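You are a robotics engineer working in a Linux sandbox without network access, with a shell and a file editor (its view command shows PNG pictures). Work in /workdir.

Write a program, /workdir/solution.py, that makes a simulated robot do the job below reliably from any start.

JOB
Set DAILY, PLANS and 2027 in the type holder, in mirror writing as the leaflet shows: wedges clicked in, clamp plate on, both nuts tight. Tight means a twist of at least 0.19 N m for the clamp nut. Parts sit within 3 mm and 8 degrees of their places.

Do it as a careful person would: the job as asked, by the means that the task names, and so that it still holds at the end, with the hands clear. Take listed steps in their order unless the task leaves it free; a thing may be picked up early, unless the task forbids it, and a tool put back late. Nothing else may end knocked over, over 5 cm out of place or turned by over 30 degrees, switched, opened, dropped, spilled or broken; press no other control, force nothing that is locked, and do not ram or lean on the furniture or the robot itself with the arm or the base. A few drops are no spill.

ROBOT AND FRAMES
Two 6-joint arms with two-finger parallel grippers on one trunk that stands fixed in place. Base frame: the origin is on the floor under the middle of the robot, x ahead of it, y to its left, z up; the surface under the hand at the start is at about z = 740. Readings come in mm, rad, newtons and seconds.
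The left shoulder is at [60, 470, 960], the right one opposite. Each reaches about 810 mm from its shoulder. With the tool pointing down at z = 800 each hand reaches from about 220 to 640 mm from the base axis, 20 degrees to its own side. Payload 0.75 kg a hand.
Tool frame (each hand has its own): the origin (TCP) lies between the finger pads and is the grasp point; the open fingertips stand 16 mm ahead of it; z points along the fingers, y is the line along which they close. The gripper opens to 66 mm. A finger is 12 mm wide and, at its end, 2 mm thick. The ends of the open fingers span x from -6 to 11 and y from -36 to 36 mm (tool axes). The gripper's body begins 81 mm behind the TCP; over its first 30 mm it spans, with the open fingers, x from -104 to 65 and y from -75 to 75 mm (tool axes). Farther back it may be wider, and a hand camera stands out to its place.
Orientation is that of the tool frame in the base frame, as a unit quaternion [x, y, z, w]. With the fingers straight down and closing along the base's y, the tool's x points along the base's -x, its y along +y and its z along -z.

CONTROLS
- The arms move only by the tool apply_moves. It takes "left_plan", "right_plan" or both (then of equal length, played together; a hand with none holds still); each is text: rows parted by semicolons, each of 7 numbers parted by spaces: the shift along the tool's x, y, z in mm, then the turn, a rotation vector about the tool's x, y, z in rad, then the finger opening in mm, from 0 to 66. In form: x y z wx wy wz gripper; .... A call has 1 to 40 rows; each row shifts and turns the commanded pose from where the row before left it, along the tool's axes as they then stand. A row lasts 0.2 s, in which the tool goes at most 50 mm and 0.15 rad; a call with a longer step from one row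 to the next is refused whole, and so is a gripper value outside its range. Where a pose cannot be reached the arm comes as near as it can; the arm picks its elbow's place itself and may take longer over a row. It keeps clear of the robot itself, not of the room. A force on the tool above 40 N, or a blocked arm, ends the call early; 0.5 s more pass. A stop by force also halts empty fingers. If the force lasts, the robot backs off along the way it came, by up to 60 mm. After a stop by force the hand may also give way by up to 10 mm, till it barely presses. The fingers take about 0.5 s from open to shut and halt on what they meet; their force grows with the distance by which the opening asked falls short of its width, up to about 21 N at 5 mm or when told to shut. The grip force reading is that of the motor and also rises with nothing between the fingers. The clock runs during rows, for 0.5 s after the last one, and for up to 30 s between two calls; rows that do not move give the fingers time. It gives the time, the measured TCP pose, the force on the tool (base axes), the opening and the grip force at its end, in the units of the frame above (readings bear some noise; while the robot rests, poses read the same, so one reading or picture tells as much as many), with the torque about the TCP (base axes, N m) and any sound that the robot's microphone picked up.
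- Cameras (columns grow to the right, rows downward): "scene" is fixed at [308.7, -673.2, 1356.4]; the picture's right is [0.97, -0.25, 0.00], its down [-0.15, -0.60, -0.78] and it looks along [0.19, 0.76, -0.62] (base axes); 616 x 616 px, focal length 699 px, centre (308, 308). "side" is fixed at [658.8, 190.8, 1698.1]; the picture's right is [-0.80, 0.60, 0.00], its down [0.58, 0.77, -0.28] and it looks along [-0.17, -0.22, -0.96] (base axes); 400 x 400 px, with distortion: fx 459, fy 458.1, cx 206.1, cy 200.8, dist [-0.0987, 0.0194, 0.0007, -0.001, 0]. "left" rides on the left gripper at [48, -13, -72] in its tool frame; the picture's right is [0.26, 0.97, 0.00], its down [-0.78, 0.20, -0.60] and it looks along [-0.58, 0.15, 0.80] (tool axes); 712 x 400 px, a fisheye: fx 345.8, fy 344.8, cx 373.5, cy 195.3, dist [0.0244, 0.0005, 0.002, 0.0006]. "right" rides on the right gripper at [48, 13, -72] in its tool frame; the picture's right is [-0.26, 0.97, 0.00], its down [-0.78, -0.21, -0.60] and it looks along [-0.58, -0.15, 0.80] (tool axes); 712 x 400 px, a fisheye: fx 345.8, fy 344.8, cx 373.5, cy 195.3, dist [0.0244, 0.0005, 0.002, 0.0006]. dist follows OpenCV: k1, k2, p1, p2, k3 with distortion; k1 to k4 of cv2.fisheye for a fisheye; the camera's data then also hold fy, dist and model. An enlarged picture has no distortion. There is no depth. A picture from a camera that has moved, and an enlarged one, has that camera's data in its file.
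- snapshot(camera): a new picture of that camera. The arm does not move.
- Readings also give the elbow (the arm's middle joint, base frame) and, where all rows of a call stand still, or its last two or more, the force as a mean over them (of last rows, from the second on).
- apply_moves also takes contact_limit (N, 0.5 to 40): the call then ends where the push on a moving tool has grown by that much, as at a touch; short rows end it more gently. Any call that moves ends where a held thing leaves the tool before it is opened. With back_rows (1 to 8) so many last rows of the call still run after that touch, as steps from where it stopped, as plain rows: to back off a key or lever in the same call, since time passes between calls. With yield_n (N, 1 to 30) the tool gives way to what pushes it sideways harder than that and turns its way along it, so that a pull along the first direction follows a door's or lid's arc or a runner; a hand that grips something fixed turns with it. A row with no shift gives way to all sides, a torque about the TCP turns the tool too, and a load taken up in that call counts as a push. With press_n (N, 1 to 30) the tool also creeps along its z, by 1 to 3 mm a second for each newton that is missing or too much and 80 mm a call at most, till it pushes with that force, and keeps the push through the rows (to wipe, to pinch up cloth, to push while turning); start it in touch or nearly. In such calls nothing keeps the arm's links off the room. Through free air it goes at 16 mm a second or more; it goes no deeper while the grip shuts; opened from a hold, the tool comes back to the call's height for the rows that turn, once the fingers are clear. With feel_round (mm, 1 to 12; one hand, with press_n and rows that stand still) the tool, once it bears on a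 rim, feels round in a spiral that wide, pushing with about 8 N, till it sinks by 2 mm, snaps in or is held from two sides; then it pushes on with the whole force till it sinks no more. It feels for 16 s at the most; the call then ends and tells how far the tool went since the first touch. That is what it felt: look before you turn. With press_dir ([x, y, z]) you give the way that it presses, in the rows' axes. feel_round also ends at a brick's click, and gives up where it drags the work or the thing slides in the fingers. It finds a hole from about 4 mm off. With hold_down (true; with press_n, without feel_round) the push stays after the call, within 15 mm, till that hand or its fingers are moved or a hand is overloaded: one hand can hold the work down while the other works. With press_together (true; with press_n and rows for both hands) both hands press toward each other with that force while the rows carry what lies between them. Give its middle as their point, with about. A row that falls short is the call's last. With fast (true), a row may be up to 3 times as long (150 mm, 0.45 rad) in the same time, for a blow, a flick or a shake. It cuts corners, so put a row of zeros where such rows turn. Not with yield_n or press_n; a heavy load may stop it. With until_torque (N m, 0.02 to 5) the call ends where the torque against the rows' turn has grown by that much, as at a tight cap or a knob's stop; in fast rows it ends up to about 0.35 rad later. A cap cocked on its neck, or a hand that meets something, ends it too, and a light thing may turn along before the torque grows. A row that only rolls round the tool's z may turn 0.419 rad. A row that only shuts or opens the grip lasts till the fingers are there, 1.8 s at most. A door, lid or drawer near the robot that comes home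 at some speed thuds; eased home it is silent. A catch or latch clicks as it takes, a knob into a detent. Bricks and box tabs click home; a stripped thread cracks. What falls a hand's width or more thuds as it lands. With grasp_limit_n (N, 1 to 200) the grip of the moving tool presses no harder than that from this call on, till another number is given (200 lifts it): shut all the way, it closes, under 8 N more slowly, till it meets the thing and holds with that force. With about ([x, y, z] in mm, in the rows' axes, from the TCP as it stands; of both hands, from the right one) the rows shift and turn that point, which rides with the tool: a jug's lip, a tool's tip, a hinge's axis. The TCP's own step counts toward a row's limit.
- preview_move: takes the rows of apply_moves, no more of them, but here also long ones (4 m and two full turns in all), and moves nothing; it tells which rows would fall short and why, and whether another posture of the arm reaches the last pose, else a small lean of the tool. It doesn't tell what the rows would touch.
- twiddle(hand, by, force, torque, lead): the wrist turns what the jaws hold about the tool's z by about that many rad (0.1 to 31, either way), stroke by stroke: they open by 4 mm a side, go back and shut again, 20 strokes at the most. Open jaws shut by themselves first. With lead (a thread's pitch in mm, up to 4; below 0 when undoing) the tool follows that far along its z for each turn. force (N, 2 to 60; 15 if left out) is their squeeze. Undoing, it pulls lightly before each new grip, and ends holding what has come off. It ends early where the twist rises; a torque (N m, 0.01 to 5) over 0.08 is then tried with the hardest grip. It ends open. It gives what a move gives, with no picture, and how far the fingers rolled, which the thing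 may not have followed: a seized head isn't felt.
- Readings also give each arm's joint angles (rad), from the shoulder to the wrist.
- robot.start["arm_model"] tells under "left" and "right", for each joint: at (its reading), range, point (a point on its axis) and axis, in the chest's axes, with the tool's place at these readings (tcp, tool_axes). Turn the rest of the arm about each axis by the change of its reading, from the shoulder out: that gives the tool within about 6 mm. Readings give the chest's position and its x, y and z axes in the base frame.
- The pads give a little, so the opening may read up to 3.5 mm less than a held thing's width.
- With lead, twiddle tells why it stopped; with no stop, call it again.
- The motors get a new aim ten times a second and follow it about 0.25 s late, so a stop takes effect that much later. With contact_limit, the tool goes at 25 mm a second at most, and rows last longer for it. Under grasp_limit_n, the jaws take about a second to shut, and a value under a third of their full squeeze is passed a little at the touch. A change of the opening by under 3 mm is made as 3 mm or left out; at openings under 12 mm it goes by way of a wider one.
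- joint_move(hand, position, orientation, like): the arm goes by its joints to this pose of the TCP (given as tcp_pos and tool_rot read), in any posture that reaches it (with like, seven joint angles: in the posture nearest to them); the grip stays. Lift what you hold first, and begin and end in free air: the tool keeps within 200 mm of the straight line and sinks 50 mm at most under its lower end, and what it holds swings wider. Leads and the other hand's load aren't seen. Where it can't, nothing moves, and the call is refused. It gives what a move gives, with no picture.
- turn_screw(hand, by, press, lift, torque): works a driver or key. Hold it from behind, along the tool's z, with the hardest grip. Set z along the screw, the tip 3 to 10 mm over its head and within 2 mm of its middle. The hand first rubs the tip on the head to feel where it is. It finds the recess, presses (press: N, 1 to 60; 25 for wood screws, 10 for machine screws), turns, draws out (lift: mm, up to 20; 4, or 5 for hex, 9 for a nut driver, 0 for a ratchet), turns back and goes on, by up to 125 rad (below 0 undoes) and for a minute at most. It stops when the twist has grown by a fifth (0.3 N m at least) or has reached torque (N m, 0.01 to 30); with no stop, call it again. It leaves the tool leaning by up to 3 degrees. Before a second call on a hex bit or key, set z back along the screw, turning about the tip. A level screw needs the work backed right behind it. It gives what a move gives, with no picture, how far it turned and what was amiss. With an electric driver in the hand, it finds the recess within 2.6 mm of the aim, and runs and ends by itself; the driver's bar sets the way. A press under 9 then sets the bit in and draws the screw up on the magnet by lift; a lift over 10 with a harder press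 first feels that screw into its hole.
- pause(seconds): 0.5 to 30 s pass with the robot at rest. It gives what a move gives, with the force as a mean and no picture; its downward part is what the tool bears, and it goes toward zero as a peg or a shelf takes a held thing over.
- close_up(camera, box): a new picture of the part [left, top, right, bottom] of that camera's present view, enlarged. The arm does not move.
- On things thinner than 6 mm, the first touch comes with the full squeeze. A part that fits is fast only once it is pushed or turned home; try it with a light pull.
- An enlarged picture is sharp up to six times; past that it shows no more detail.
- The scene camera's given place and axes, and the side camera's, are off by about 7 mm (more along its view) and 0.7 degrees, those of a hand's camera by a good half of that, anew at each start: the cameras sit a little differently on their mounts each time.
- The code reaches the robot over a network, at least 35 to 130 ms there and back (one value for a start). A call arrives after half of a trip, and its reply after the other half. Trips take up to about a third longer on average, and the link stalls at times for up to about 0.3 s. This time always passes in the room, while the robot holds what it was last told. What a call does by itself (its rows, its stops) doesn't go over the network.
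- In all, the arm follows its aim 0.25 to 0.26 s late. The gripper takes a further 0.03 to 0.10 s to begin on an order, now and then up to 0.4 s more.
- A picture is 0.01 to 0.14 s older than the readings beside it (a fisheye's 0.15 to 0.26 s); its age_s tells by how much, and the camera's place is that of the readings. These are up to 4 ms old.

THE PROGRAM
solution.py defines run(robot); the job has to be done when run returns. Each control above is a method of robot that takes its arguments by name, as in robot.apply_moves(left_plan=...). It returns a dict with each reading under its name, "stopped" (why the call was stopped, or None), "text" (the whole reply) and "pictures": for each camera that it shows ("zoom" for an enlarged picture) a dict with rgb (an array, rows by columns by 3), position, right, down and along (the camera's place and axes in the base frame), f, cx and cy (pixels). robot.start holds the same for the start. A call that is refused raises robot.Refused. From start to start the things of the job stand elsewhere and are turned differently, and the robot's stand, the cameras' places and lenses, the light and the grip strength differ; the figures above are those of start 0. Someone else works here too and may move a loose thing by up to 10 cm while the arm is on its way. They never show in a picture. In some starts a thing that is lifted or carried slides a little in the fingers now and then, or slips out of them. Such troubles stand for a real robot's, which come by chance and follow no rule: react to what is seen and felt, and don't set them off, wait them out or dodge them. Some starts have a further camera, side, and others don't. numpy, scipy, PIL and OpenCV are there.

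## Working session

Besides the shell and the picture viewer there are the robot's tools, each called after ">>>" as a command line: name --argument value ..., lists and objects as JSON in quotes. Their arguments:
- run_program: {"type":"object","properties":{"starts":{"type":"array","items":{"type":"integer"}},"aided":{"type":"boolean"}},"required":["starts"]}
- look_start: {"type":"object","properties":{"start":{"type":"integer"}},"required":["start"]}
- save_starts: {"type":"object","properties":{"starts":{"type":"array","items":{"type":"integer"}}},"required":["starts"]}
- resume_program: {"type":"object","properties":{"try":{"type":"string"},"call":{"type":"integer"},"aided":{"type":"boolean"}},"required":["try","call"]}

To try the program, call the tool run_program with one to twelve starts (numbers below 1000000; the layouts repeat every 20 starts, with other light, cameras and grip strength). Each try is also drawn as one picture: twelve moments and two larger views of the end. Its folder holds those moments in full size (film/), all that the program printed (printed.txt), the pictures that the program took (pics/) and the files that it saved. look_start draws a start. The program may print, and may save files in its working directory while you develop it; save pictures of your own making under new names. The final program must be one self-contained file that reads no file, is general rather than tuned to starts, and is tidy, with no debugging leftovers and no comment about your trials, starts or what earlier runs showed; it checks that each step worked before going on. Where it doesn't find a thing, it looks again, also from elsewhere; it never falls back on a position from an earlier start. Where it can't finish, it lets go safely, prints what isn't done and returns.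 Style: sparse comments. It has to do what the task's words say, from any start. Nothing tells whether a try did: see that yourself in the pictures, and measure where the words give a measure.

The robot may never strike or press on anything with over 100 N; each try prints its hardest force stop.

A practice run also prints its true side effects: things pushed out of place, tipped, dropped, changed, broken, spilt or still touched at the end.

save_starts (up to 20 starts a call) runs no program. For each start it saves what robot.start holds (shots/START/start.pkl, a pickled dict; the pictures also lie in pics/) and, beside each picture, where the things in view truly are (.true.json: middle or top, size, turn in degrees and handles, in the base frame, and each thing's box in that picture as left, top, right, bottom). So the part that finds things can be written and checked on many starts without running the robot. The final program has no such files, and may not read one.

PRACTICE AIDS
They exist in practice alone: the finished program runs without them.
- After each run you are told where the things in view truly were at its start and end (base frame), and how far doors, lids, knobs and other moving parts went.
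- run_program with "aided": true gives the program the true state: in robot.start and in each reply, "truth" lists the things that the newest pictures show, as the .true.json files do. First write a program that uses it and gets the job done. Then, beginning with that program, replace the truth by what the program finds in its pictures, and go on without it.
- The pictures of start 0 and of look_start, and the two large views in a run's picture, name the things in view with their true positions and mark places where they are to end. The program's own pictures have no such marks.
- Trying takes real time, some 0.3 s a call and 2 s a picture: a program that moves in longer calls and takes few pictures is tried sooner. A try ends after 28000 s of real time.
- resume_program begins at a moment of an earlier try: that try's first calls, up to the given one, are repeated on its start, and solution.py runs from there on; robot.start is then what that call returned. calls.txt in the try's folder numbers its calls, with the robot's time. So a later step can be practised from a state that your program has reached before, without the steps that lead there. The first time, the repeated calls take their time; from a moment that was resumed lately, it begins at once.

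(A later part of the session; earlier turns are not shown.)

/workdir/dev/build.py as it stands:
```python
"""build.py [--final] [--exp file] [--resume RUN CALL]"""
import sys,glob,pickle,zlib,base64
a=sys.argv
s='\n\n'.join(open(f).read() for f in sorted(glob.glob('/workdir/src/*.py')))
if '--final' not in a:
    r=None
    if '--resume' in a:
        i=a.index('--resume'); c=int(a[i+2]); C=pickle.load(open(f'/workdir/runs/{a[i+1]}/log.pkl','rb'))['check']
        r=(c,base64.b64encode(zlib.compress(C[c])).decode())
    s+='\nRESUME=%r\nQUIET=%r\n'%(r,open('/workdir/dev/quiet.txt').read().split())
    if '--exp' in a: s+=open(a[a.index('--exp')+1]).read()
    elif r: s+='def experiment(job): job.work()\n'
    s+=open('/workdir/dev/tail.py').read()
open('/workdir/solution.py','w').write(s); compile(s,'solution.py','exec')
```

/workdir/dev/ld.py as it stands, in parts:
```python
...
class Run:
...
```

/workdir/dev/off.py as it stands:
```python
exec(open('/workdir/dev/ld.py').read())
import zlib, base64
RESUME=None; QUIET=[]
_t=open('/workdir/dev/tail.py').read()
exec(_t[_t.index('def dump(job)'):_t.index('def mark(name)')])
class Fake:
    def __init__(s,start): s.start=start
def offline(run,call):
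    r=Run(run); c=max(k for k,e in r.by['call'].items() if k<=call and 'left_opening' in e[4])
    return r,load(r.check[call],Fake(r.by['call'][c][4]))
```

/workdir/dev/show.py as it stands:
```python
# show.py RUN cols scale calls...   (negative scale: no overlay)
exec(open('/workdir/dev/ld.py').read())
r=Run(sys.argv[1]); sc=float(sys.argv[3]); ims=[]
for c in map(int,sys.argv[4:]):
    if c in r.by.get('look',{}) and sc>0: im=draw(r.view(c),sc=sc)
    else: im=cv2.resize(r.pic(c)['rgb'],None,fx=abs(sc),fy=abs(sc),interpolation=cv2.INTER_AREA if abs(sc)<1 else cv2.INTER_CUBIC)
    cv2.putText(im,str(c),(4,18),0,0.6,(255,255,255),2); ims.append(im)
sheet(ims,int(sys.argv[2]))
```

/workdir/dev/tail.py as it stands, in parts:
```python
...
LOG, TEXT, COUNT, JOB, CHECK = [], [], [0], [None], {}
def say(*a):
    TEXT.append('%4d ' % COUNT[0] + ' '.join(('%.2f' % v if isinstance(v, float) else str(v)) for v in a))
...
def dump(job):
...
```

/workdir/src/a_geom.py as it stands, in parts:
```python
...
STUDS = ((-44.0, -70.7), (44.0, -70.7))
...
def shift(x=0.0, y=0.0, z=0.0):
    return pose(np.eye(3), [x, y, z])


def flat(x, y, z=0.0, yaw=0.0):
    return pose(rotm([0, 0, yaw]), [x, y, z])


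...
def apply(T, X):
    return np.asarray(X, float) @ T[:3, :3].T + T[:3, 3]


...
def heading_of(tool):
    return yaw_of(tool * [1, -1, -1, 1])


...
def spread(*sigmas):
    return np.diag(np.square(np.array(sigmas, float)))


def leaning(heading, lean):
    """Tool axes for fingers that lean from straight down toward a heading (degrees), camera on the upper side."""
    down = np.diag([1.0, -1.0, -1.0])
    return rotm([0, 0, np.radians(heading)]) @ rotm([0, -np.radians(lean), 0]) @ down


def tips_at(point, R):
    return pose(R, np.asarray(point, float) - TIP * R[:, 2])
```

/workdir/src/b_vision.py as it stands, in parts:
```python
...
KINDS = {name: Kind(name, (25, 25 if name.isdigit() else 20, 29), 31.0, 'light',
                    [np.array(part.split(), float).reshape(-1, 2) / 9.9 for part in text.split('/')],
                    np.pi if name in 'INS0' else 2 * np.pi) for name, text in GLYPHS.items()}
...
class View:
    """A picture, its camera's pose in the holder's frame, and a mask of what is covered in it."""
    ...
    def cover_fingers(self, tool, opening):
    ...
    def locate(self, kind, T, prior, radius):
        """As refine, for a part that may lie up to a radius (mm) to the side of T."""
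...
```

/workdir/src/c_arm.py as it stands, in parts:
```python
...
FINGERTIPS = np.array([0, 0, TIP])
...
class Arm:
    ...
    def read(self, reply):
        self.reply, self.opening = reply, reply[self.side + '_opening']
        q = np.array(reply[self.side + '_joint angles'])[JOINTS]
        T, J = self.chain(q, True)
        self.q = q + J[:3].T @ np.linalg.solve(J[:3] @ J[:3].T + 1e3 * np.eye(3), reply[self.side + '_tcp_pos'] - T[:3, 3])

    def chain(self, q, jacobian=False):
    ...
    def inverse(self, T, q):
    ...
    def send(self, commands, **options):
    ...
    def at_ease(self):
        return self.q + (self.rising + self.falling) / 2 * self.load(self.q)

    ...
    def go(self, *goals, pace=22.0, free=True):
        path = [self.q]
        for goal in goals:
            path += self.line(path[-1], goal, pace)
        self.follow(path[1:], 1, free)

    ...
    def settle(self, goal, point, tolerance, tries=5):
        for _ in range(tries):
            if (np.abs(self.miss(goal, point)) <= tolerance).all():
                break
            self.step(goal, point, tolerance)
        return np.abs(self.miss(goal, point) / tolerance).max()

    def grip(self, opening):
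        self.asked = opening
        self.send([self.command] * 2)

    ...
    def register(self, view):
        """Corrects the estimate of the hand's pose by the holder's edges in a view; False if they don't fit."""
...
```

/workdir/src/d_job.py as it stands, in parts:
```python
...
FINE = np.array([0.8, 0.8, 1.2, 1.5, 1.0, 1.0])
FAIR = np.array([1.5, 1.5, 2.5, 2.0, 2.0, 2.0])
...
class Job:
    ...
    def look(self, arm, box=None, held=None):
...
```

```bash
cd /workdir && cut -c1-170 runs/015_start0/log.txt; python3 - <<'EOF'
exec(open('/workdir/dev/ld.py').read())
r=Run('015'); print(sorted(r.file))
EOF
```

```text
  27    mv r 13 tip [ -69.5 -289.2  139.5] err [ 0.5  0.8 -0.5] dq [ 1  1  2  6 -6 -4] 
  29    mv l 31 tip [ 34.5 234.5 135.2] err [-0.5 -1.1 -0.7] dq [ 0 -2  3  5 -6  4] 
  30    mv l 14 tip [129.2 223.5  52.4] err [-0.6  0.4 -2.0] dq [ 0  1  6 -1 -4  6] 
  31   look l  [-1.5  0.3  0.1]
  31   fit plate [130.5 209.6   5.4] [ 0.5 -0.2 -0.1] moved [-0.9 -1.1  5.2] 0.80
  32    mv l 5 tip [132.6 212.2  27.4] err [-1.1 -0.3 -5.0] dq [ 1 10 -4  2  1  3] 
  33    mv l 3 tip [133.5 212.7  29.6] err [-0.8  0.5 -2.3] dq [ 0  3  2 -1 -1  1] 
  34    mv l 3 tip [134.2 211.8  31.8] err [ 0.1 -0.4 -0.2] dq [ 1  3 -5  0  2  0] 
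  35    mv l 3 tip [134.3 211.5  20.9] err [ 0.4 -0.9  1.5] dq [ 0 -3  0  2 -2  0] 
  36    mv l 3 tip [133.1 212.3  12.9] err [-0.8 -0.1 -1.5] dq [ 0  2  0  4  0 -1] 
  37    mv l 3 tip [133.5 210.7  14.5] err [-0.5 -1.5  0.3] dq [ 3  0 -1  0  1  3] 
  38    mv l 3 tip [133.5 211.0  14.5] err [-0.7 -0.4 -0.5] dq [0 0 0 3 1 0] 
  38    settled 1.19
  39   grip l 0 13.00 20.60
  39 room 0.60 [  9.0  10.0   8.0  -0.6   8.6 -29.4]
  40    mv l 6 tip [133.1 211.9  99.5] err [-0.9 -0.5 -0.8] dq [-1 -3  7  7 -4  1] 
  41    mv l 20 tip [  1.4 -61.2  72.0] err [ 0.1 -1.3  0.9] dq [  2   9 -23  -5  18   3] 
  42   look l  [-0.3  0.8  0.0]
  42   reg l True 107 0.73 d [ 3.2  1.8 -2.3] [0.6 0.1 0.5]
  42   fit plate [  1.2 -55.0  59.7] [ -0.9   0.3 -89.5] moved [-0.1 -0.9 -1.0] 0.78
  43    mv l 3 tip [  3.0 -59.2  56.3] err [-0.3  2.2  0.2] dq [ 0 -1 -1 -5 13  0] 
  44    mv l 3 tip [  3.3 -62.4  57.6] err [ 0.1 -1.2  0.5] dq [ 1  0  0  1 -6  0] 
  45   look l  [-0.7  0.4  0.0]
  45   reg l True 111 0.79 d [ 0.0  0.3 -0.7] [ 0.0 -0.0 -0.1]
  45   fit plate [  0.1 -57.6  46.9] [ -0.6  -0.1 -90.3] moved [0.1 0.0 0.0] 0.78
  46    mv l 3 tip [  1.8 -60.5  53.0] err [-1.0  0.9 -0.1] dq [ 0 -1  1  1  7  3] 
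  47    mv l 3 tip [  3.2 -60.2  53.7] err [-0.0  1.0 -0.2] dq [ 0  2 -5 -3 10  2] 
  48    mv l 3 tip [  3.2 -60.2  53.7] err [-0.5  0.7 -0.4] dq [0 0 0 0 5 0] 
  49    mv l 3 tip [  3.7 -61.2  54.6] err [ 0.1 -0.3  0.5] dq [ 0  0 -1  0  0  0] 
  50    mv l 3 tip [  3.7 -60.9  51.5] err [ 0.2  0.1 -1.6] dq [ 0  3  0 -2 -2  3] 
  51    mv l 3 tip [  4.2 -62.0  51.0] err [ 0.5 -1.0  4.1] dq [ 0 -2 -9  2  9  0] C
  52   look l  [-0.7  0.8  0.3]
  52   reg l True 111 0.77 d [-0.1  0.1 -0.3] [-0.0 -0.0 -0.0]
  52   fit plate [  0.9 -57.5  40.7] [ -0.6  -0.6 -89.8] moved [ 0.1 -0.1 -0.0] 0.78
  53    mv l 3 tip [  3.6 -63.5  41.9] err [ 0.4 -2.3  3.0] dq [ 1 -3 -1  1 -6  0] C
  54   look l  [-0.6  0.6  0.1]
  54   reg l True 97 0.63 d [-0.1  0.1 -0.2] [-0.0 -0.0 -0.0]
  54   fit plate [  0.1 -58.8  31.3] [ -1.7   0.6 -89.8] moved [-0.3  0.1 -0.4] 0.75
  55   grip l 30 29.90 0.00
  56    mv l 5 tip [  3.2 -62.4  93.0] err [0.3 0.1 2.1] dq [ 0 -1 -5 -1  7 -2] 
  57   look l  [-0.4  0.6  0.2]
  57   reg l True 164 0.77 d [-0.0  1.8 -1.2] [ 0.1  0.1 -0.4]
  57   fit plate [ -0.2 -56.3  26.9] [  0.2   0.7 -89.9] moved [ 0.2  0.5 -0.3] 0.83
  59    mv l 46 tip [-73.3 290.3 139.1] err [-3.3  0.3 -0.9] dq [ 0 -2  7 -1  5 -6] 
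  59 == plate done
  59 room 0.57 0.64 0.92
  60    mv r 21 tip [ 153.8 -169.3   41.5] err [-2.3  0.6 -6.4] dq [  2  15 -11   0  11   1] 
  61   look r  
  61   fit nut [ 152.3 -168.1    1.6] [ 0.0 -0.1 -0.0] moved [-0.6 -0.1 -1.8] 0.93
  62    mv r 3 tip [ 154.4 -165.7   27.3] err [0.9 0.8 3.1] dq [ 1 -4 -1 -1 -1  0] 
  63    mv r 3 tip [ 154.2 -165.8   25.8] err [0.7 0.3 1.9] dq [ 0 -3  1  1 -2 -2] 
  64    mv r 3 tip [ 152.9 -166.3    7.9] err [-0.7  0.3 -3.2] dq [ 0  7 -3  2  0 -3] 
  65    mv r 3 tip [ 152.7 -165.3    8.7] err [-0.7  1.4  2.1] dq [ 3  0 -7 -4 10  5] 
  66    mv r 3 tip [ 154.0 -166.8    4.9] err [ 0.4 -0.3 -1.3] dq [ 1  4 -4 -5  0  1] 
  67    mv r 3 tip [ 155.9 -166.1    7.1] err [1.9 0.8 2.1] dq [ 0  0 -5  0 -2  4] 
  68    mv r 3 tip [ 152.8 -166.8    8.1] err [-0.9  0.1  1.8] dq [ 0 -1 -6  0 13  4] 
  68    settled 1.99
  69   grip r 0 22.60 21.10
  70    mv r 6 tip [ 155.8 -166.6   77.4] err [ 0.8 -0.4 -1.4] dq [ -1  -3  11   0 -13   1] 
  71    mv r 16 tip [-43.6 -68.8  68.7] err [-0.4  0.8  2.2] dq [ 1 -5  3  1 -3  2] 
  72   look r  
  72   reg r True 134 0.79 d [ 1.7  0.1 -0.4] [ 0.0  0.0 -0.0]
  72   fit nut [-43.1 -70.4  62.0] [ 0.1 -0.1 -0.1] moved [0.2 0.1 0.2] 0.82
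  73    mv r 3 tip [-41.8 -68.4  53.5] err [0.9 0.6 1.3] dq [ 0 -1 -1 -2 -2  2] 
  74   look r  [ 0.0 -0.4 -0.1]
  74   reg r True 127 0.87 d [-0.2 -0.3 -0.1] [ 0.1 -0.1  0.0]
  74   fit nut [-43.4 -70.3  46.1] [0.1 0.1 0.0] moved [-0.1 -0.6 -1.1] 0.71
  75    mv r 3 tip [-42.3 -68.9  52.0] err [0.2 0.5 1.3] dq [ 0 -3  1  0 -2  0] 
  76    mv r 3 tip [-42.4 -68.9  51.9] err [0.2 0.3 1.4] dq [ 0 -3  0  0  0  0] 
  77    mv r 3 tip [-42.6 -69.0  50.7] err [0.0 0.2 0.1] dq [ 0  0  0  2  0 -2] 
  77 == over stud [[0.5477476072749169, 0.7665250362871471, 0.3352788801424736, -4.451044482210051], [0.8115188396899249, -0.5842419134396737, 0.00992770913494664, -0.303
  78    mv r 3 tip [-42.9 -69.4  46.3] err [-0.4 -0.4  0.9] dq [ 0 -2  0  1  5 -1] C
  79   look r  [ 0.2 -0.4  0.4]
  79   reg r True 128 0.87 d [ 0.3  0.1 -0.1] [-0.0  0.0  0.0]
  79   fit nut [-44.1 -71.0  38.6] [-0.2  0.4  0.3] moved [ 0.1 -0.7 -0.2] 0.75
  80    mv r 3 tip [-42.5 -69.2  46.1] err [-0.0  0.1  5.5] dq [  0 -11   0  -1   9   2] C
  81   look r  [ 0.2 -0.4  0.4]
  81   reg r True 132 0.95 d [ 0.0 -0.1  0.2] [-0.0 -0.0  0.0]
  81   fit nut [-43.9 -70.9  38.8] [-0.2  0.3 -0.1] moved [ 0.0 -0.1  0.1] 0.77
  82 == on stud [[0.5486199548881193, 0.7658989192400117, 0.335283448153259, -4.506956598553245], [0.8114409651789048, -0.5843901497992938, 0.0071911645154132215, -0.1924
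[31, 42, 45, 52, 54, 57, 61, 72, 74, 79, 81, 82]
```

```bash
cd /workdir && python3 dev/show.py 015 2 -1 52 57 61 72 81 82
```

```text
(no output)
```

View /tmp/m.png

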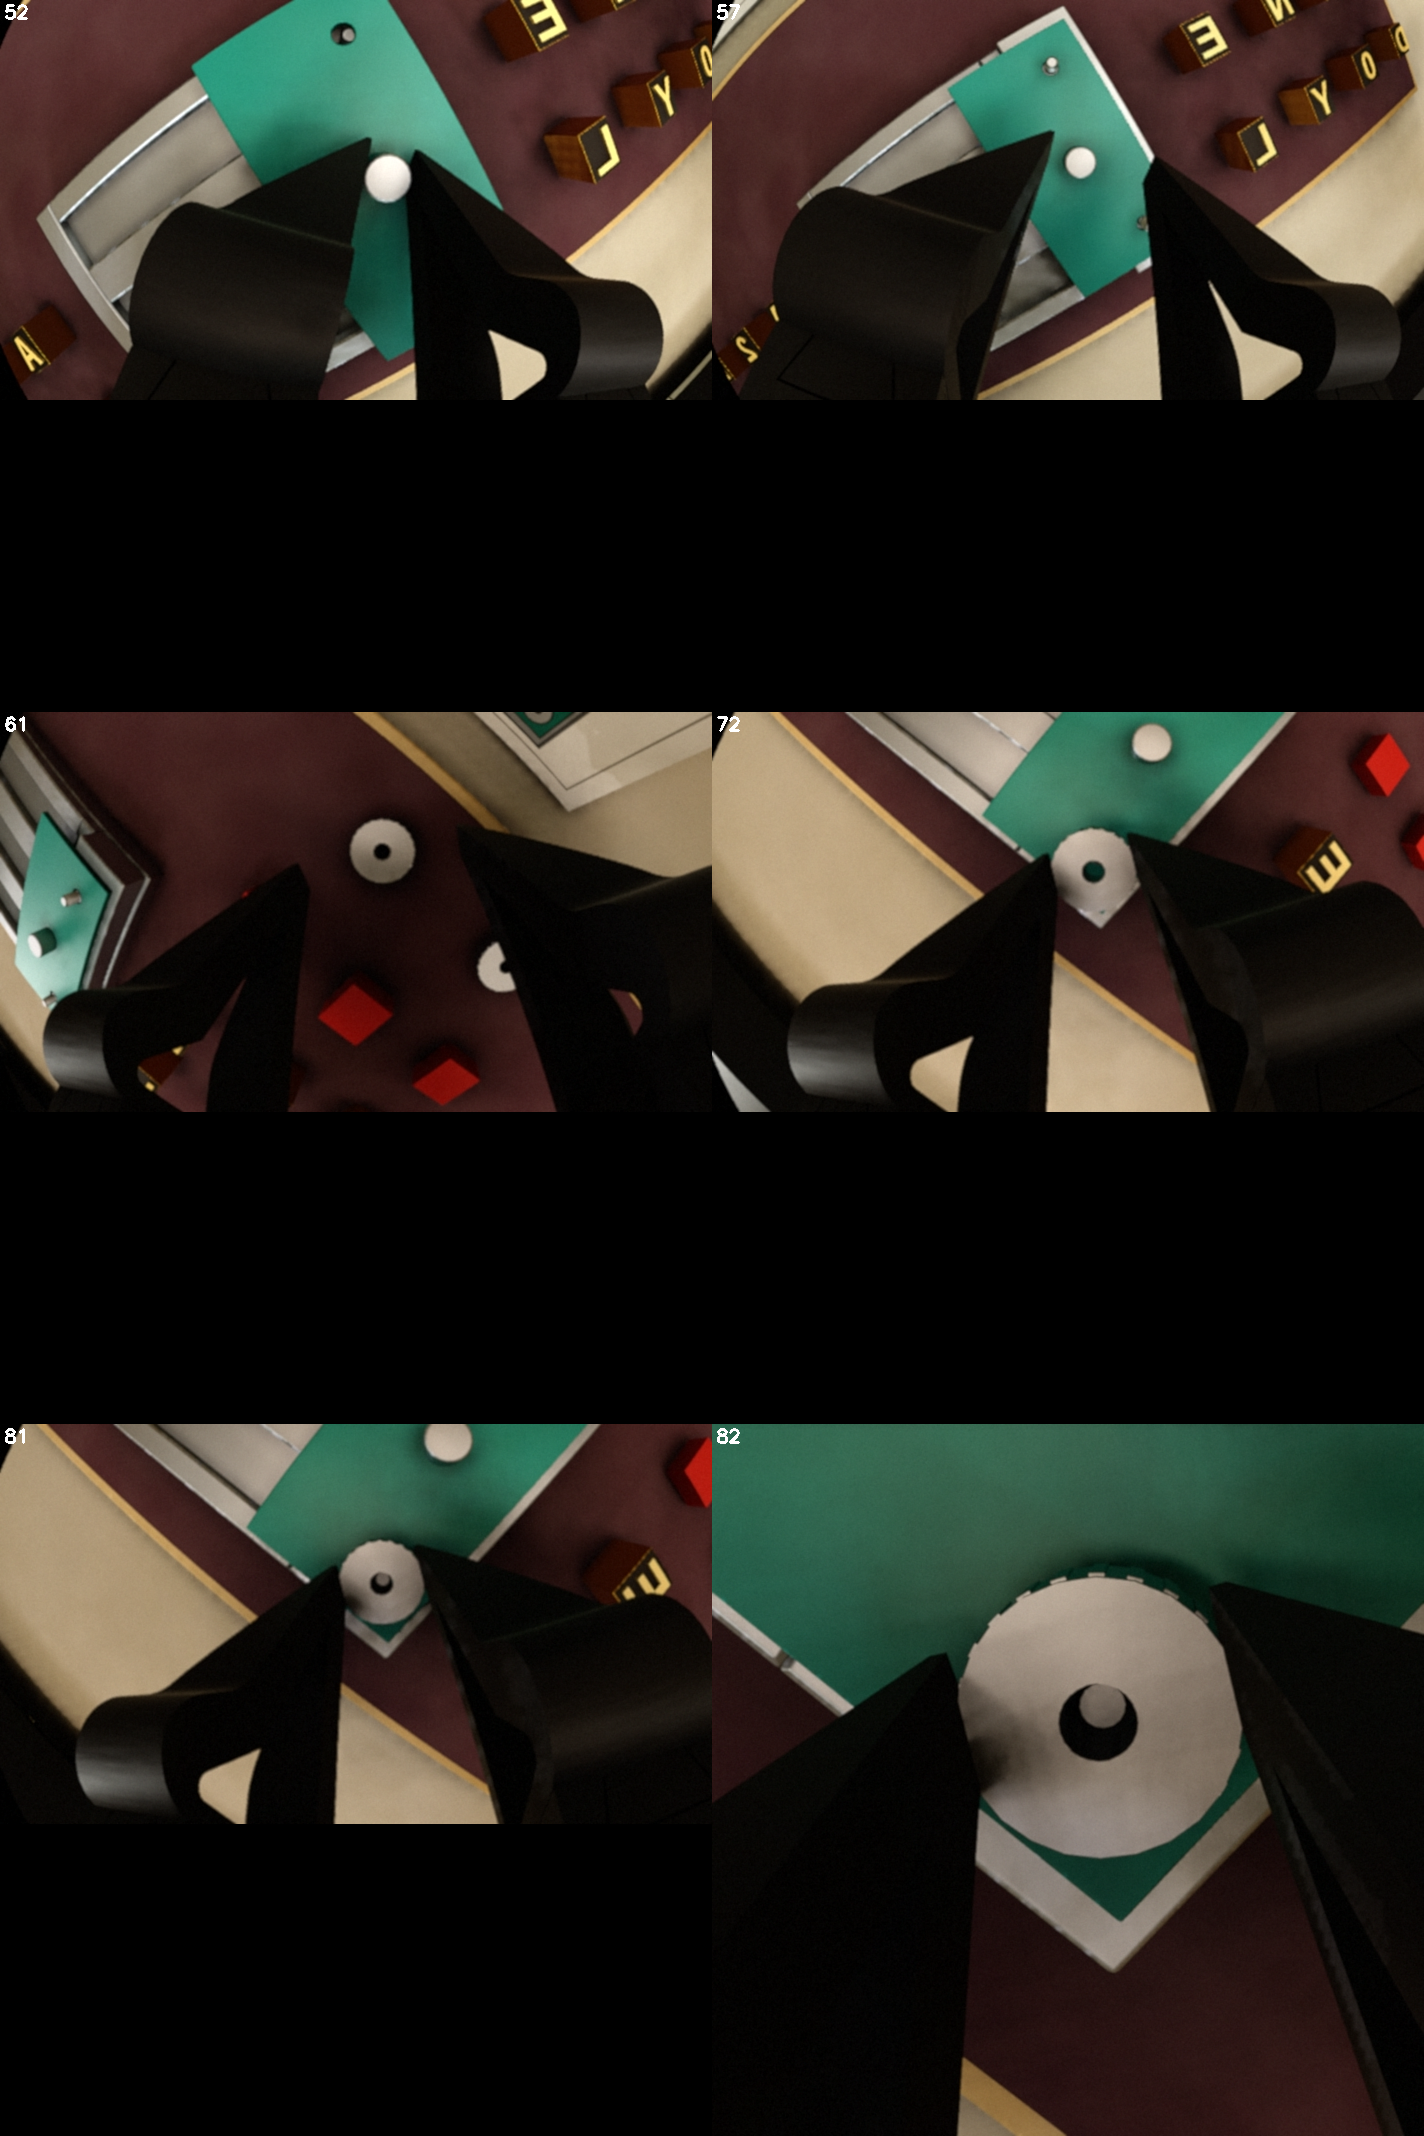

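```bash
cd /workdir
cat > dev/e4.py <<'EOF'
def lead(arm, tag): say(tag, 'lead', np.round((arm.inverse(arm.command, arm.q) - arm.q) * 1e3), 'q', np.round(arm.q*100), 'tip', apply(arm.tool, FINGERTIPS), arm.reply[arm.side + '_contact_force'], arm.reply[arm.side + '_moment'], arm.opening)
def experiment(job):
    R = job.robot; arm = job.right; kind = KINDS['nut']
    def see(z):
        view = job.look(arm); arm.register(view)
        bare = View(view.picture, view.camera); bare.cover_fingers(arm.tool, arm.opening)
        return bare.locate(kind, flat(*STUDS[0], z), spread(2, 2, 4, 0.03, 0.03, 0.001), 5)[0]
    arm.send([arm.chain(arm.at_ease())]); lead(arm, 'eased')
    arm.grip(36); lead(arm, 'open')
    arm.go(shift(z=25) @ arm.tool); T = see(38.7)
    Rv = leaning(226, 0)
    arm.go(shift(z=30) @ arm.tool, tips_at([*STUDS[0], 90], Rv), tips_at([*STUDS[0], 66], Rv))
    T = see(T[2, 3])
    arm.settle(tips_at([*STUDS[0], 54], Rv), FINGERTIPS, FAIR)
    arm.settle(tips_at([*STUDS[0], T[2, 3] + 2.5], Rv), FINGERTIPS, FINE)
    T = see(T[2, 3]); lead(arm, 'before')
    CHECK[COUNT[0]] = dump(job); say('== before twiddle')
    for by in (6.3, 6.3):
        arm.read(R.twiddle(hand='right', by=by, lead=1.0, torque=0.25)); lead(arm, 'twiddled'); say({k: v for k, v in arm.reply.items() if not k.startswith(('left', 'right', 'chest', 'pictures', 'text'))})
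        T = see(T[2, 3])
EOF
python3 dev/build.py --exp dev/e4.py --resume 015_start0 82
```

```text
(no output)
```

>>> resume_program --try "015_start0" --call 82

```text
start 0: the program ran to its end; ended at 235 s after 19 calls; force stops 0; side effects: ty clamp is still touched; ty nut0 is still touched; picture: runs/016_start0/film.png
truly, at the start (base frame, mm): type holder middle [485.0, 0.0, 769.0], turned -90.0 degrees; letter y block middle [440.0, -208.0, 764.0], turned -90.0 degrees; letter l block middle [440.0, 266.0, 764.0], turned -90.0 degrees; letter i block middle [505.0, -324.0, 764.0], turned -90.0 degrees; letter a block middle [505.0, 150.0, 764.0], turned -90.0 degrees; letter d block middle [440.0, -324.0, 764.0], turned -90.0 degrees; letter s block middle [440.0, 150.0, 764.0], turned -90.0 degrees; letter n block middle [505.0, -208.0, 764.0], turned -90.0 degrees; letter a block middle [505.0, 266.0, 764.0], turned -90.0 degrees; letter l block middle [440.0, -150.0, 764.0], turned -90.0 degrees; letter p block middle [440.0, 324.0, 764.0], turned -90.0 degrees; figure seven block middle [505.0, -266.0, 764.0], turned -90.0 degrees; figure two block middle [505.0, 208.0, 764.0], turned -90.0 degrees; figure zero block middle [440.0, -266.0, 764.0], turned -90.0 degrees; figure two block middle [440.0, 208.0, 764.0], turned -90.0 degrees; clamp plate middle [606.0, 220.0, 757.0], turned 0.0 degrees
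truly, at the end (base frame, mm): type holder middle [486.0, 2.0, 769.0], turned -90.0 degrees; letter y block middle [440.0, -208.0, 764.0], turned -90.0 degrees; letter l block middle [440.0, 266.0, 764.0], turned -90.0 degrees; letter i block middle [505.0, -324.0, 764.0], turned -90.0 degrees; letter a block middle [505.0, 150.0, 764.0], turned -90.0 degrees; letter d block middle [440.0, -324.0, 764.0], turned -90.0 degrees; letter s block middle [440.0, 150.0, 764.0], turned -90.0 degrees; letter n block middle [505.0, -208.0, 764.0], turned -90.0 degrees; letter a block middle [505.0, 266.0, 764.0], turned -90.0 degrees; letter l block middle [440.0, -150.0, 764.0], turned -90.0 degrees; letter p block middle [440.0, 324.0, 764.0], turned -90.0 degrees; figure seven block middle [505.0, -266.0, 764.0], turned -90.0 degrees; figure two block middle [505.0, 208.0, 764.0], turned -90.0 degrees; figure zero block middle [440.0, -266.0, 764.0], turned -90.0 degrees; figure two block middle [440.0, 208.0, 764.0], turned -90.0 degrees; clamp plate middle [487.0, -54.0, 785.0], turned -91.0 degrees
calls 101 real 144 cpu 2
```

```bash
cd /workdir && cut -c1-520 runs/016_start0/log.txt; python3 - <<'EOF'
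exec(open('/workdir/dev/ld.py').read())
r=Run('016'); print(sorted(r.file))
EOF
python3 dev/show.py 016 3 -0.7 86 90 97 99 101
```

```text
  83 eased lead [ -1.0 -22.0  -9.0   2.0  -6.0  -1.0] q [ 82.0  67.0 147.0   2.0  67.0 298.0] tip [-41.9 -68.2  46.6] [-0.4, -0.5, -1.8] [-0.13, 0.12, -0.01] 21.60
  84   grip r 36 35.60 0.10
  84 open lead [ -1.0 -22.0  -9.0   2.0  -3.0  -1.0] q [ 82.0  67.0 147.0   2.0  67.0 298.0] tip [-41.4 -67.7  46.9] [-0.3, -2.4, -1.3] [-0.12, 0.05, 0.01] 35.60
  85    mv r 4 tip [-40.0 -66.0  71.8] err [ 1.4  1.7 -0.1] dq [ -1   6 -11   2   4   0] 
  86   look r  
  86   reg r True 180 0.86 d [ 0.0  0.2 -0.4] [ 0.1 -0.0  0.1]
  86   fit nut [-43.7 -70.8  39.7] [ 0.0 -0.1 -0.0] moved [-0.4 -0.1  1.0] 0.85
  88    mv r 40 tip [-42.2 -69.2  65.1] err [ 1.8  1.5 -0.9] dq [ -1  10 -16   0   5   1] 
  89   look r  [-1.0  0.2 -0.2]
  89   reg r True 211 0.73 d [-1.5 -0.4 -0.2] [-0.2  0.6  0.3]
  89   fit nut [-44.0 -69.1  39.8] [ 0.5  0.1 -0.0] moved [0.0 0.2 0.1] 0.87
  90    mv r 3 tip [-42.7 -68.5  55.5] err [1.4 2.0 1.4] dq [  0  -3   1   0 -10  -2] 
  91    mv r 3 tip [-44.8 -70.4  52.6] err [-0.4 -0.2 -1.4] dq [0 2 0 1 0 0] 
  92    mv r 3 tip [-44.7 -70.2  41.7] err [-0.8  0.5 -0.6] dq [ 0  2 -2  4  1 -5] 
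  93    mv r 3 tip [-43.8 -70.1  42.4] err [0.2 0.7 0.7] dq [-1  1 -5  3  3  1] 
  94    mv r 3 tip [-44.2 -69.7  43.4] err [-0.4  0.4  1.0] dq [ 1  0 -3  1  5 -4] 
  95    mv r 3 tip [-43.4 -70.5  42.0] err [ 0.4  0.1 -0.2] dq [ 0  2 -3 -1  1  2] 
  96    mv r 3 tip [-43.8 -70.5  41.8] err [-0.3  0.0 -0.2] dq [ 0  1 -1  2  1 -3] 
  96    settled 1.21
  97   look r  [-1.1  0.2  0.2]
  97   reg r True 172 0.66 d [-0.2  0.3  0.3] [-0.2  0.1 -0.1]
  97   fit nut [-43.5 -68.9  38.9] [0.5 0.0 0.0] moved [ 1.2  1.1 -0.9] 0.82
  97 before lead [  1.0 -23.0  -1.0  -2.0  -4.0  -1.0] q [ 83.0  92.0  95.0  -4.0 129.0   3.0] tip [-43.8 -70.1  42.2] [-2.9, -2.4, 0.9] [-0.05, 0.0, -0.02] 35.60
  97 == before twiddle
  98   >> twiddle the grip shut on nothing fingers rolled: 5.044|strokes: 3|stopped: the grip shut on nothing
  98 twiddled lead [   -3.0   -23.0   -28.0    -5.0    14.0 -1413.0] q [ 83.0  92.0  98.0  -4.0 128.0 145.0] tip [-48.2 -71.1  34.0] [-2.5, -4.5, 1.8] [-0.23, 0.16, 0.08] 34.30
  98 {'stopped': 'the grip shut on nothing', 't': 232.4, 'fingers rolled': 5.044, 'strokes': 3}
  99   look r  
  99   reg r True 163 0.75 d [-1.6  0.4 -0.6] [-0.1  0.3  0.3]
  99   fit nut [-43.7 -68.5  36.9] [ 0.6 -0.0  0.0] moved [ 1.0 -1.3 -1.9] 0.93
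 100   >> twiddle the jaws are shut, and hold nothing fingers rolled: 0.0|strokes: 0|stopped: the jaws are shut, and hold nothing
 100 twiddled lead [   -1.0   -23.0   -28.0    -9.0    14.0 -1411.0] q [ 83.0  92.0  98.0  -3.0 128.0 144.0] tip [-49.6 -71.3  33.3] [-3.7, -5.1, 1.6] [-0.23, 0.08, 0.01] 34.60
 100 {'stopped': 'the jaws are shut, and hold nothing', 't': 235.0, 'fingers rolled': 0.0, 'strokes': 0}
 101   look r  
 101   reg r True 169 0.87 d [ 0.1 -2.1 -0.1] [0.1 0.0 0.1]
 101   fit nut [-43.6 -70.6  36.6] [ 0.5  0.1 -0.0] moved [ 0.4  0.1 -0.4] 0.95
[86, 89, 97, 99, 101]Traceback (most recent call last):
  File "/workdir/dev/show.py", line 6, in <module>
    else: im=cv2.resize(r.pic(c)['rgb'],None,fx=abs(sc),fy=abs(sc),interpolation=cv2.INTER_AREA if abs(sc)<1 else cv2.INTER_CUBIC)
                        ~~~~~^^^
  File "<string>", line 13, in pic
KeyError: 90
```

```bash
cd /workdir && python3 dev/show.py 016 2 -0.9 89 97 99 101; tail -8 runs/016_start0/calls.txt | cut -c1-300
```

```text
94 163.1 s apply_moves
95 164.4 s apply_moves
96 165.6 s apply_moves
97 165.7 s snapshot
98 232.4 s twiddle
99 232.5 s snapshot
100 235.0 s twiddle
101 235.1 s snapshot
```

View /tmp/m.png

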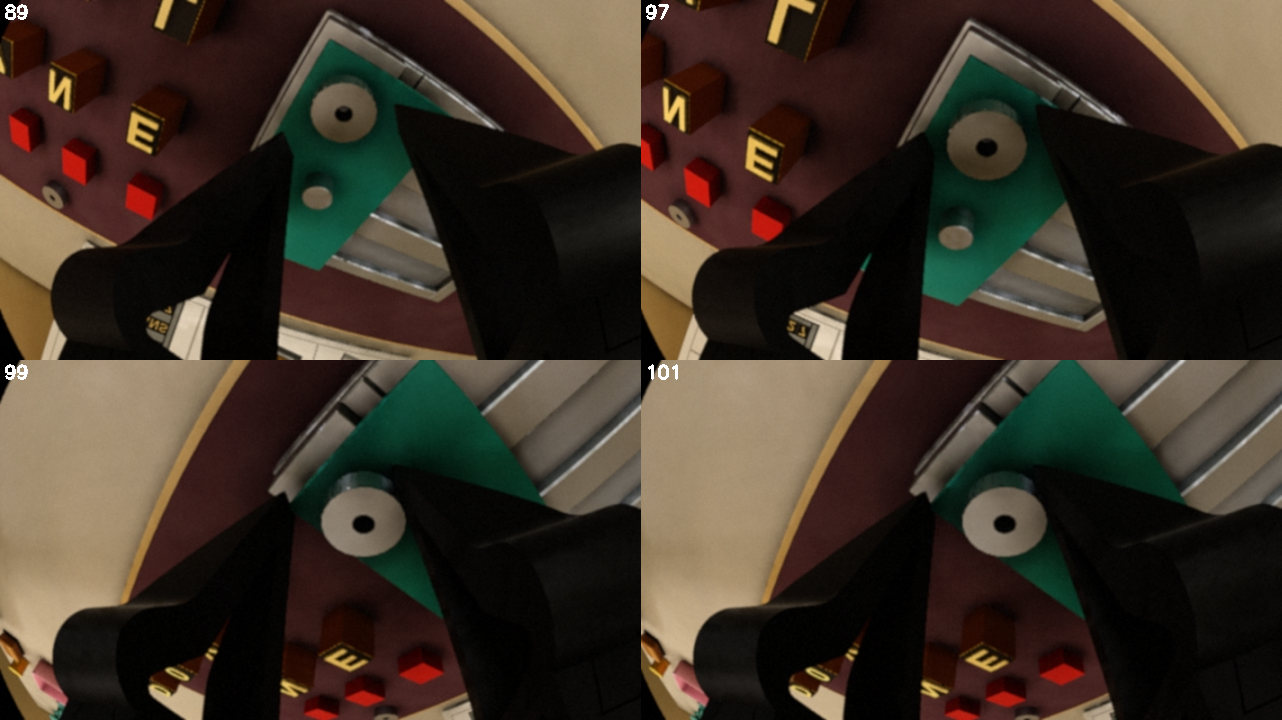

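```bash
cd /workdir && cat > dev/e4.py <<'EOF'
def lead(arm, tag): say(tag, 'lead', np.round((arm.inverse(arm.command, arm.q) - arm.q) * 1e3), 'roll %.3f' % arm.q[5], 'tip', apply(arm.tool, FINGERTIPS), arm.reply[arm.side + '_contact_force'], arm.reply[arm.side + '_moment'], arm.opening)
def roll(arm, angle, pace, still=0, **options):
    n = int(abs(angle) / pace) + 1; before = arm.q[5]
    rows = ['0 0 0 0 0 %.5f %.1f' % (angle / n, arm.asked)] * n + ['0 0 0 0 0 0 %.1f' % arm.asked] * still
    arm.read(arm.robot.apply_moves(**{arm.side + '_plan': '; '.join(rows)}, **options))
    if arm.reply['stopped']: angle = (arm.q[5] - before) * np.sign(angle * (arm.q[5] - before))
    arm.command = arm.command @ flat(0, 0, 0, angle)
    return arm.reply['stopped']
def experiment(job):
    R = job.robot; arm = job.right; kind = KINDS['nut']
    def see(z):
        view = job.look(arm); arm.register(view)
        bare = View(view.picture, view.camera); bare.cover_fingers(arm.tool, arm.opening)
        return bare.locate(kind, flat(*STUDS[0], z), spread(2, 2, 4, 0.03, 0.03, 0.001), 5)[0]
    z = 39.0
    roll(arm, -1.2, 0.4); lead(arm, 'back')
    for stroke in range(12):
        T = see(z); z = T[2, 3]
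        goal = tips_at([*T[:2, 3], max(z + 2.5, 35)], leaning(np.degrees(heading_of(arm.tool)), 0))
        arm.settle(goal, FINGERTIPS, np.array([1, 1, 1.2, 2, 2, 10]), 3)
        arm.grip(0); lead(arm, 'shut')
        stop = roll(arm, 2.4, 0.2, until_torque=0.12); lead(arm, 'turned')
        if stop: break
        arm.grip(34)
        roll(arm, -2.4, 0.4); lead(arm, 'back')
    CHECK[COUNT[0]] = dump(job); say('== stopped')
    for k in range(14):
        roll(arm, 0.04, 0.04, 2); lead(arm, 'more')
        if abs(arm.reply['right_moment'][2]) > 0.45: break
    arm.grip(34); lead(arm, 'open'); see(z)
EOF
python3 dev/build.py --exp dev/e4.py --resume 016_start0 97
```

```text
(no output)
```

>>> resume_program --try "016_start0" --call 97

```text
start 0: the program ran to its end; ended at 346 s after 113 calls; force stops 0; side effects: none; picture: runs/017_start0/film.png
truly, at the start (base frame, mm): type holder middle [485.0, 0.0, 769.0], turned -90.0 degrees; letter y block middle [440.0, -208.0, 764.0], turned -90.0 degrees; letter l block middle [440.0, 266.0, 764.0], turned -90.0 degrees; letter i block middle [505.0, -324.0, 764.0], turned -90.0 degrees; letter a block middle [505.0, 150.0, 764.0], turned -90.0 degrees; letter d block middle [440.0, -324.0, 764.0], turned -90.0 degrees; letter s block middle [440.0, 150.0, 764.0], turned -90.0 degrees; letter n block middle [505.0, -208.0, 764.0], turned -90.0 degrees; letter a block middle [505.0, 266.0, 764.0], turned -90.0 degrees; letter l block middle [440.0, -150.0, 764.0], turned -90.0 degrees; letter p block middle [440.0, 324.0, 764.0], turned -90.0 degrees; figure seven block middle [505.0, -266.0, 764.0], turned -90.0 degrees; figure two block middle [505.0, 208.0, 764.0], turned -90.0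 degrees; figure zero block middle [440.0, -266.0, 764.0], turned -90.0 degrees; figure two block middle [440.0, 208.0, 764.0], turned -90.0 degrees; clamp plate middle [606.0, 220.0, 757.0], turned 0.0 degrees
truly, at the end (base frame, mm): type holder middle [485.0, 1.0, 769.0], turned -90.0 degrees; letter y block middle [440.0, -208.0, 764.0], turned -90.0 degrees; letter l block middle [440.0, 266.0, 764.0], turned -90.0 degrees; letter i block middle [505.0, -324.0, 764.0], turned -90.0 degrees; letter a block middle [505.0, 150.0, 764.0], turned -90.0 degrees; letter d block middle [440.0, -324.0, 764.0], turned -90.0 degrees; letter s block middle [440.0, 150.0, 764.0], turned -90.0 degrees; letter n block middle [505.0, -208.0, 764.0], turned -90.0 degrees; letter a block middle [505.0, 266.0, 764.0], turned -90.0 degrees; letter l block middle [440.0, -150.0, 764.0], turned -90.0 degrees; letter p block middle [440.0, 324.0, 764.0], turned -90.0 degrees; figure seven block middle [505.0, -266.0, 764.0], turned -90.0 degrees; figure two block middle [505.0, 208.0, 764.0], turned -90.0 degrees; figure zero block middle [440.0, -266.0, 764.0], turned -90.0 degrees; figure two block middle [440.0, 208.0, 764.0], turned -90.0 degrees; clamp plate middle [484.0, -56.0, 785.0], turned -90.0 degrees
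calls 210 real 370 cpu 5
```

```bash
cd /workdir && grep -v ' mv \| look \| reg \| grip \|settled' runs/017_start0/log.txt | cut -c1-200 | sed 's/\.0 / /g; s/  */ /g'
```

```text
 98 back lead [ 1 -23 -4 1 -0 -6.0] roll -1.162 tip [-43 -71.2 41.2] [-2.4, -2.0, -0.5] [0.01, -0.09, -0.03] 35.60
 99 fit nut [-44.5 -68 39.2] [-0.1 -0.5 -0.0] moved [-0.5 -0.1 0.2] 0.65
 103 shut lead [ -1 -12 -6 2 -1 1.0] roll -1.155 tip [-45.1 -66.8 42.3] [-3.7, -3.4, 2.6] [0.1, -0.15, -0.04] 22.60
 104 turned lead [ 8 -20 5 4 -10 8.0] roll 1.237 tip [-40.5 -70.8 41.4] [-2.1, -4.8, 2.0] [0.11, -0.02, 0.12] 21.60
 106 back lead [ 4 -19 3 -1 -6 -9.0] roll -1.145 tip [-43 -67.6 41.1] [-3.7, -3.8, 0.6] [0.03, -0.11, -0.02] 33.50
 107 fit nut [-43.4 -67.9 38.2] [-0 -0.4 -0.0] moved [-0.8 0.7 -0.9] 0.73
 111 shut lead [ 1 -40 -3 -0 -5 -2.0] roll -1.157 tip [-44 -69.1 41.3] [-0.1, -1.5, -0.7] [0.02, -0.14, -0.04] 21.60
 112 turned lead [ 2 -39 -2 1 -4 10.0] roll 1.230 tip [-43.9 -70.4 41.5] [8.8, 8.3, -1.1] [-0.07, 0.13, 0.08] 21.60
 114 back lead [ 3 -38 6 -2 -4 -9.0] roll -1.150 tip [-41.4 -67.2 44.5] [4.3, 3.5, -1.6] [0.07, -0.02, -0.08] 34.60
 115 fit nut [-43.5 -68.1 37.7] [-0.4 -0.5 0.0] moved [-0.2 0.5 -0.6] 0.80
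 119 shut lead [ 2 -36 8 -1 -12 -3.0] roll -1.159 tip [-43.4 -68.1 43.3] [4.7, 5.6, -0.1] [-0.05, 0.09, -0.07] 21.60
 120 turned lead [ 5 -32 -1 2 -4 8.0] roll 1.229 tip [-43.3 -70.9 43.1] [-2.4, -4.7, -0.5] [0.15, -0.13, 0.11] 21.30
 122 back lead [ 4 -32 -2 -1 -1 -7.0] roll -1.155 tip [-42.2 -68.9 42.9] [0.9, -0.5, -0.4] [0.03, -0.13, -0.03] 34.30
 123 fit nut [-43.6 -67.9 37.2] [-0.3 -0.7 -0.0] moved [-1 0.7 -0.5] 0.75
 127 shut lead [ 3 -24 3 -1 -5 0.0] roll -1.222 tip [-43 -68 40.2] [-2.1, -2.1, 0.9] [0.16, -0.14, -0.1] 21.60
 128 turned lead [ 5 -25 4 2 -5 9.0] roll 1.169 tip [-43.2 -71.1 39.8] [1.1, -0.2, 0.3] [0.15, 0.03, 0.09] 21.60
 130 back lead [ 5 -24 2 0 1 -14.0] roll -1.208 tip [-41.5 -68.5 39.3] [4.1, 5.2, 0.5] [-0.03, 0.08, -0.1] 34.60
 131 fit nut [-43.6 -67.5 36.2] [ 0 -0.6 0.0] moved [-1 1.1 -1.1] 0.67
 135 shut lead [ 2 -14 -3 -5 -2 -3.0] roll -1.229 tip [-44.6 -66.9 40.5] [0.1, -1.3, 4.8] [0.02, 0.03, -0.12] 21.60
 136 turned lead [ 9 -18 2 1 -5 13.0] roll 1.155 tip [-41.4 -70.6 39.4] [7.2, 6.4, 6.2] [0.02, 0.14, 0.07] 21.60
 138 back lead [ 6 -19 0 -1 -5 -7.0] roll -1.225 tip [-42.9 -69.1 38.4] [-6.8, -7.5, 1.3] [0.02, 0.02, -0.03] 33.50
 139 fit nut [-44 -67.3 35.9] [ 0.2 -0.7 0.0] moved [-1.4 0.6 -0.2] 0.69
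 143 shut lead [ 1 -22 -3 -0 -2 -1.0] roll -1.269 tip [-44.3 -67.5 39.5] [-1.5, -1.9, -0.8] [0.17, -0.12, -0.08] 21.80
 144 turned lead [ 7 -23 -2 2 -1 8.0] roll 1.121 tip [-41.9 -70 39.2] [-3.1, -5.4, -1.0] [0.24, -0.01, 0.11] 21.60
 146 back lead [ 6 -24 -0 -2 -4 -13.0] roll -1.257 tip [-42.8 -68.7 39.3] [-0.7, -0.6, -0.2] [-0.02, 0.08, -0.07] 33.50
 147 fit nut [-43.9 -67.4 35.3] [ 0.6 -0.6 -0.0] moved [-1.3 0.5 -0.7] 0.73
 151 shut lead [ 5 -23 1 -4 -6 10.0] roll -1.190 tip [-44.2 -65.7 39.0] [-2.9, -3.7, 0.1] [0.13, -0.06, 0.11] 21.60
 152 turned lead [ 14 -24 3 5 -9 9.0] roll 1.210 tip [-40 -70.3 38.9] [-1.4, -3.9, 2.9] [0.19, -0.07, 0.11] 21.60
 154 back lead [ 3 -25 -4 -4 3 -14.0] roll -1.166 tip [-45.2 -64.8 36.8] [2.4, 3.1, 0.5] [0.06, 0.04, -0.05] 33.50
 155 fit nut [-44 -68.3 35.4] [ 0.2 -0.3 0.0] moved [0 0.3 0.2] 0.84
 159 shut lead [ 2 -25 -1 -4 1 -2.0] roll -1.161 tip [-44.8 -67.1 38.0] [1.5, 1.2, 1.6] [0.04, 0.03, 0.01] 21.60
 160 turned lead [ 9 -26 1 3 -5 11.0] roll 1.225 tip [-41.7 -69.9 37.6] [4.0, 1.0, -0.2] [0.14, -0.02, 0.09] 21.60
 162 back lead [ 4 -26 2 -2 -4 -9.0] roll -1.154 tip [-43.8 -68.4 38.0] [1.4, 0.3, -0.2] [-0.09, -0.04, -0.04] 33.80
 163 fit nut [-45.6 -68 35.4] [ 0.1 -0.7 0.0] moved [-0.2 -0.1 -0.0] 0.83
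 167 shut lead [ 3 -26 -8 -2 -1 -0.0] roll -1.155 tip [-46.2 -67.3 37.7] [2.7, 4.0, -0.3] [-0.09, 0.09, -0.02] 21.80
 168 turned lead [ 10 -29 1 1 -10 12.0] roll 1.232 tip [-41.9 -69.3 38.1] [-1.0, -3.4, -0.9] [0.22, -0.09, 0.16] 21.60
 170 back lead [ 5 -30 2 -2 -1 -14.0] roll -1.141 tip [-43.8 -66.7 38.0] [-0.1, 0.3, 0.9] [0.12, -0.02, -0.06] 33.80
 171 fit nut [-43.8 -68.3 34.8] [-0.2 -0.6 0.0] moved [-0.5 0.3 -0.6] 0.87
 175 shut lead [ 1 -29 -2 -1 -3 3.0] roll -1.089 tip [-43.7 -68.6 38.3] [2.7, 1.8, -0.3] [-0.07, 0.14, 0.0] 21.60
 176 turned lead [ 4 -28 -2 2 -3 12.0] roll 1.302 tip [-43.4 -69.6 38.4] [-0.8, -2.1, -0.4] [0.09, -0.02, 0.11] 21.60
 178 back lead [ 4 -27 -1 2 -3 -14.0] roll -1.072 tip [-41.7 -69.6 39.5] [-0.4, -1.4, -0.5] [-0.05, -0.06, -0.05] 33.50
 179 fit nut [-44.3 -67.6 34.2] [ 0.1 -0.6 0.0] moved [-0.3 0.3 -0.6] 0.91
 183 shut lead [ 2 -20 2 0 -5 -8.0] roll -1.080 tip [-45.4 -68 35.4] [-8.1, -9.7, 0.9] [0.18, -0.21, -0.09] 21.60
 184 turned lead [ 7 -19 -3 1 2 5.0] roll 1.306 tip [-43.2 -69.8 34.3] [7.9, 6.5, 5.1] [0.02, 0.15, 0.05] 21.80
 186 back lead [ 4 -20 1 -1 -7 -13.0] roll -1.075 tip [-45 -69.3 35.2] [-9.0, -10.7, 0.9] [0.02, -0.12, -0.08] 33.80
 187 fit nut [-44 -67.5 33.6] [ 0.4 -0.5 0.0] moved [ 0 0.4 -0.7] 0.91
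 191 shut lead [ 0 -36 4 1 -10 3.0] roll -1.000 tip [-43.8 -66.9 39.3] [6.0, 6.4, 0.0] [-0.22, 0.13, 0.08] 21.60
 192 turned lead [ 9 -30 -8 2 -3 8.0] roll 1.395 tip [-41.8 -70.8 39.3] [-1.8, -3.2, 0.1] [0.25, -0.08, 0.1] 21.60
 194 back lead [ 6 -29 -4 1 -1 -11.0] roll -0.986 tip [-40.9 -68.4 40.6] [-0.6, -1.2, -0.4] [0.0, 0.04, -0.06] 33.50
 194 == stopped
 195 more lead [ 6 -29 -4 3 0 8.0] roll -0.965 tip [-40.6 -68.3 40.5] [2.4, 2.5, -1.1] [0.0, 0.09, -0.01] 33.50
 196 more lead [ 6 -29 -4 -1 -1 6.0] roll -0.923 tip [-41.2 -68 40.9] [1.9, 1.1, -1.3] [-0.05, 0.11, 0.08] 33.50
 197 more lead [ 5 -29 -4 1 1 1.0] roll -0.878 tip [-40.9 -67.9 40.6] [0.7, 0.5, -0.9] [0.08, -0.03, 0.03] 33.50
 198 more lead [ 5 -29 -4 1 1 6.0] roll -0.843 tip [-40.9 -67.9 40.8] [0.5, 1.1, -0.8] [0.02, -0.06, 0.05] 33.50
 199 more lead [ 5 -28 -4 3 4 6.0] roll -0.803 tip [-40.4 -67.2 41.2] [1.3, 1.1, -0.2] [-0.07, 0.01, 0.09] 33.50
 200 more lead [ 5 -28 -6 1 7 4.0] roll -0.761 tip [-40.7 -67.2 40.3] [7.3, 6.4, -0.3] [-0.1, 0.02, 0.09] 33.50
 201 more lead [ 5 -28 -6 -1 0 2.0] roll -0.719 tip [-41.9 -67.7 40.9] [-2.5, -2.9, -1.5] [-0.01, -0.11, 0.08] 33.50
 202 more lead [ 4 -27 -6 -1 3 4.0] roll -0.681 tip [-41.5 -67.2 41.1] [3.2, 4.4, -0.3] [-0.02, 0.0, 0.07] 33.50
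 203 more lead [ 4 -27 -6 1 2 7.0] roll -0.644 tip [-41.5 -67.5 41.1] [4.6, 4.8, -0.1] [-0.06, 0.03, 0.1] 33.50
 204 more lead [ 4 -28 -1 1 0 5.0] roll -0.602 tip [-40.8 -67 42.1] [-1.7, -1.9, -1.1] [-0.13, 0.01, 0.08] 33.50
 205 more lead [ 4 -27 6 3 -11 3.0] roll -0.560 tip [-40.9 -67.2 44.5] [-7.6, -8.5, 0.0] [0.06, 0.01, 0.06] 33.50
 206 more lead [ 4 -27 4 -1 -8 3.0] roll -0.520 tip [-41.3 -66.7 44.1] [-2.0, -2.6, -0.3] [0.01, -0.12, 0.1] 33.50
 207 more lead [ 4 -28 1 -1 -1 5.0] roll -0.482 tip [-41.1 -66.4 42.6] [1.4, 1.4, -1.2] [0.03, -0.09, 0.1] 33.50
 208 more lead [ 4 -28 -0 -0 0 6.0] roll -0.443 tip [-40.9 -66.5 42.6] [3.0, 4.2, 0.2] [0.03, 0.07, 0.04] 33.50
 209 open lead [ 3 -28 -0 1 0 6.0] roll -0.443 tip [-41 -66.5 42.5] [4.7, 4.1, 0.3] [0.0, 0.1, 0.08] 33.50
 210 fit nut [-43.6 -68.8 33.2] [-0.2 -0.6 -0.0] moved [ 0.4 0.5 -0.3] 0.92
```

```bash
cd /workdir
sed -i 's/    z = 39.0/    z = 33.2/; s/    roll(arm, -1.2, 0.4); lead(arm, .back.)//; s/range(12)/range(8)/' dev/e4.py && python3 dev/build.py --exp dev/e4.py --resume 017_start0 194
```

```text
(no output)
```

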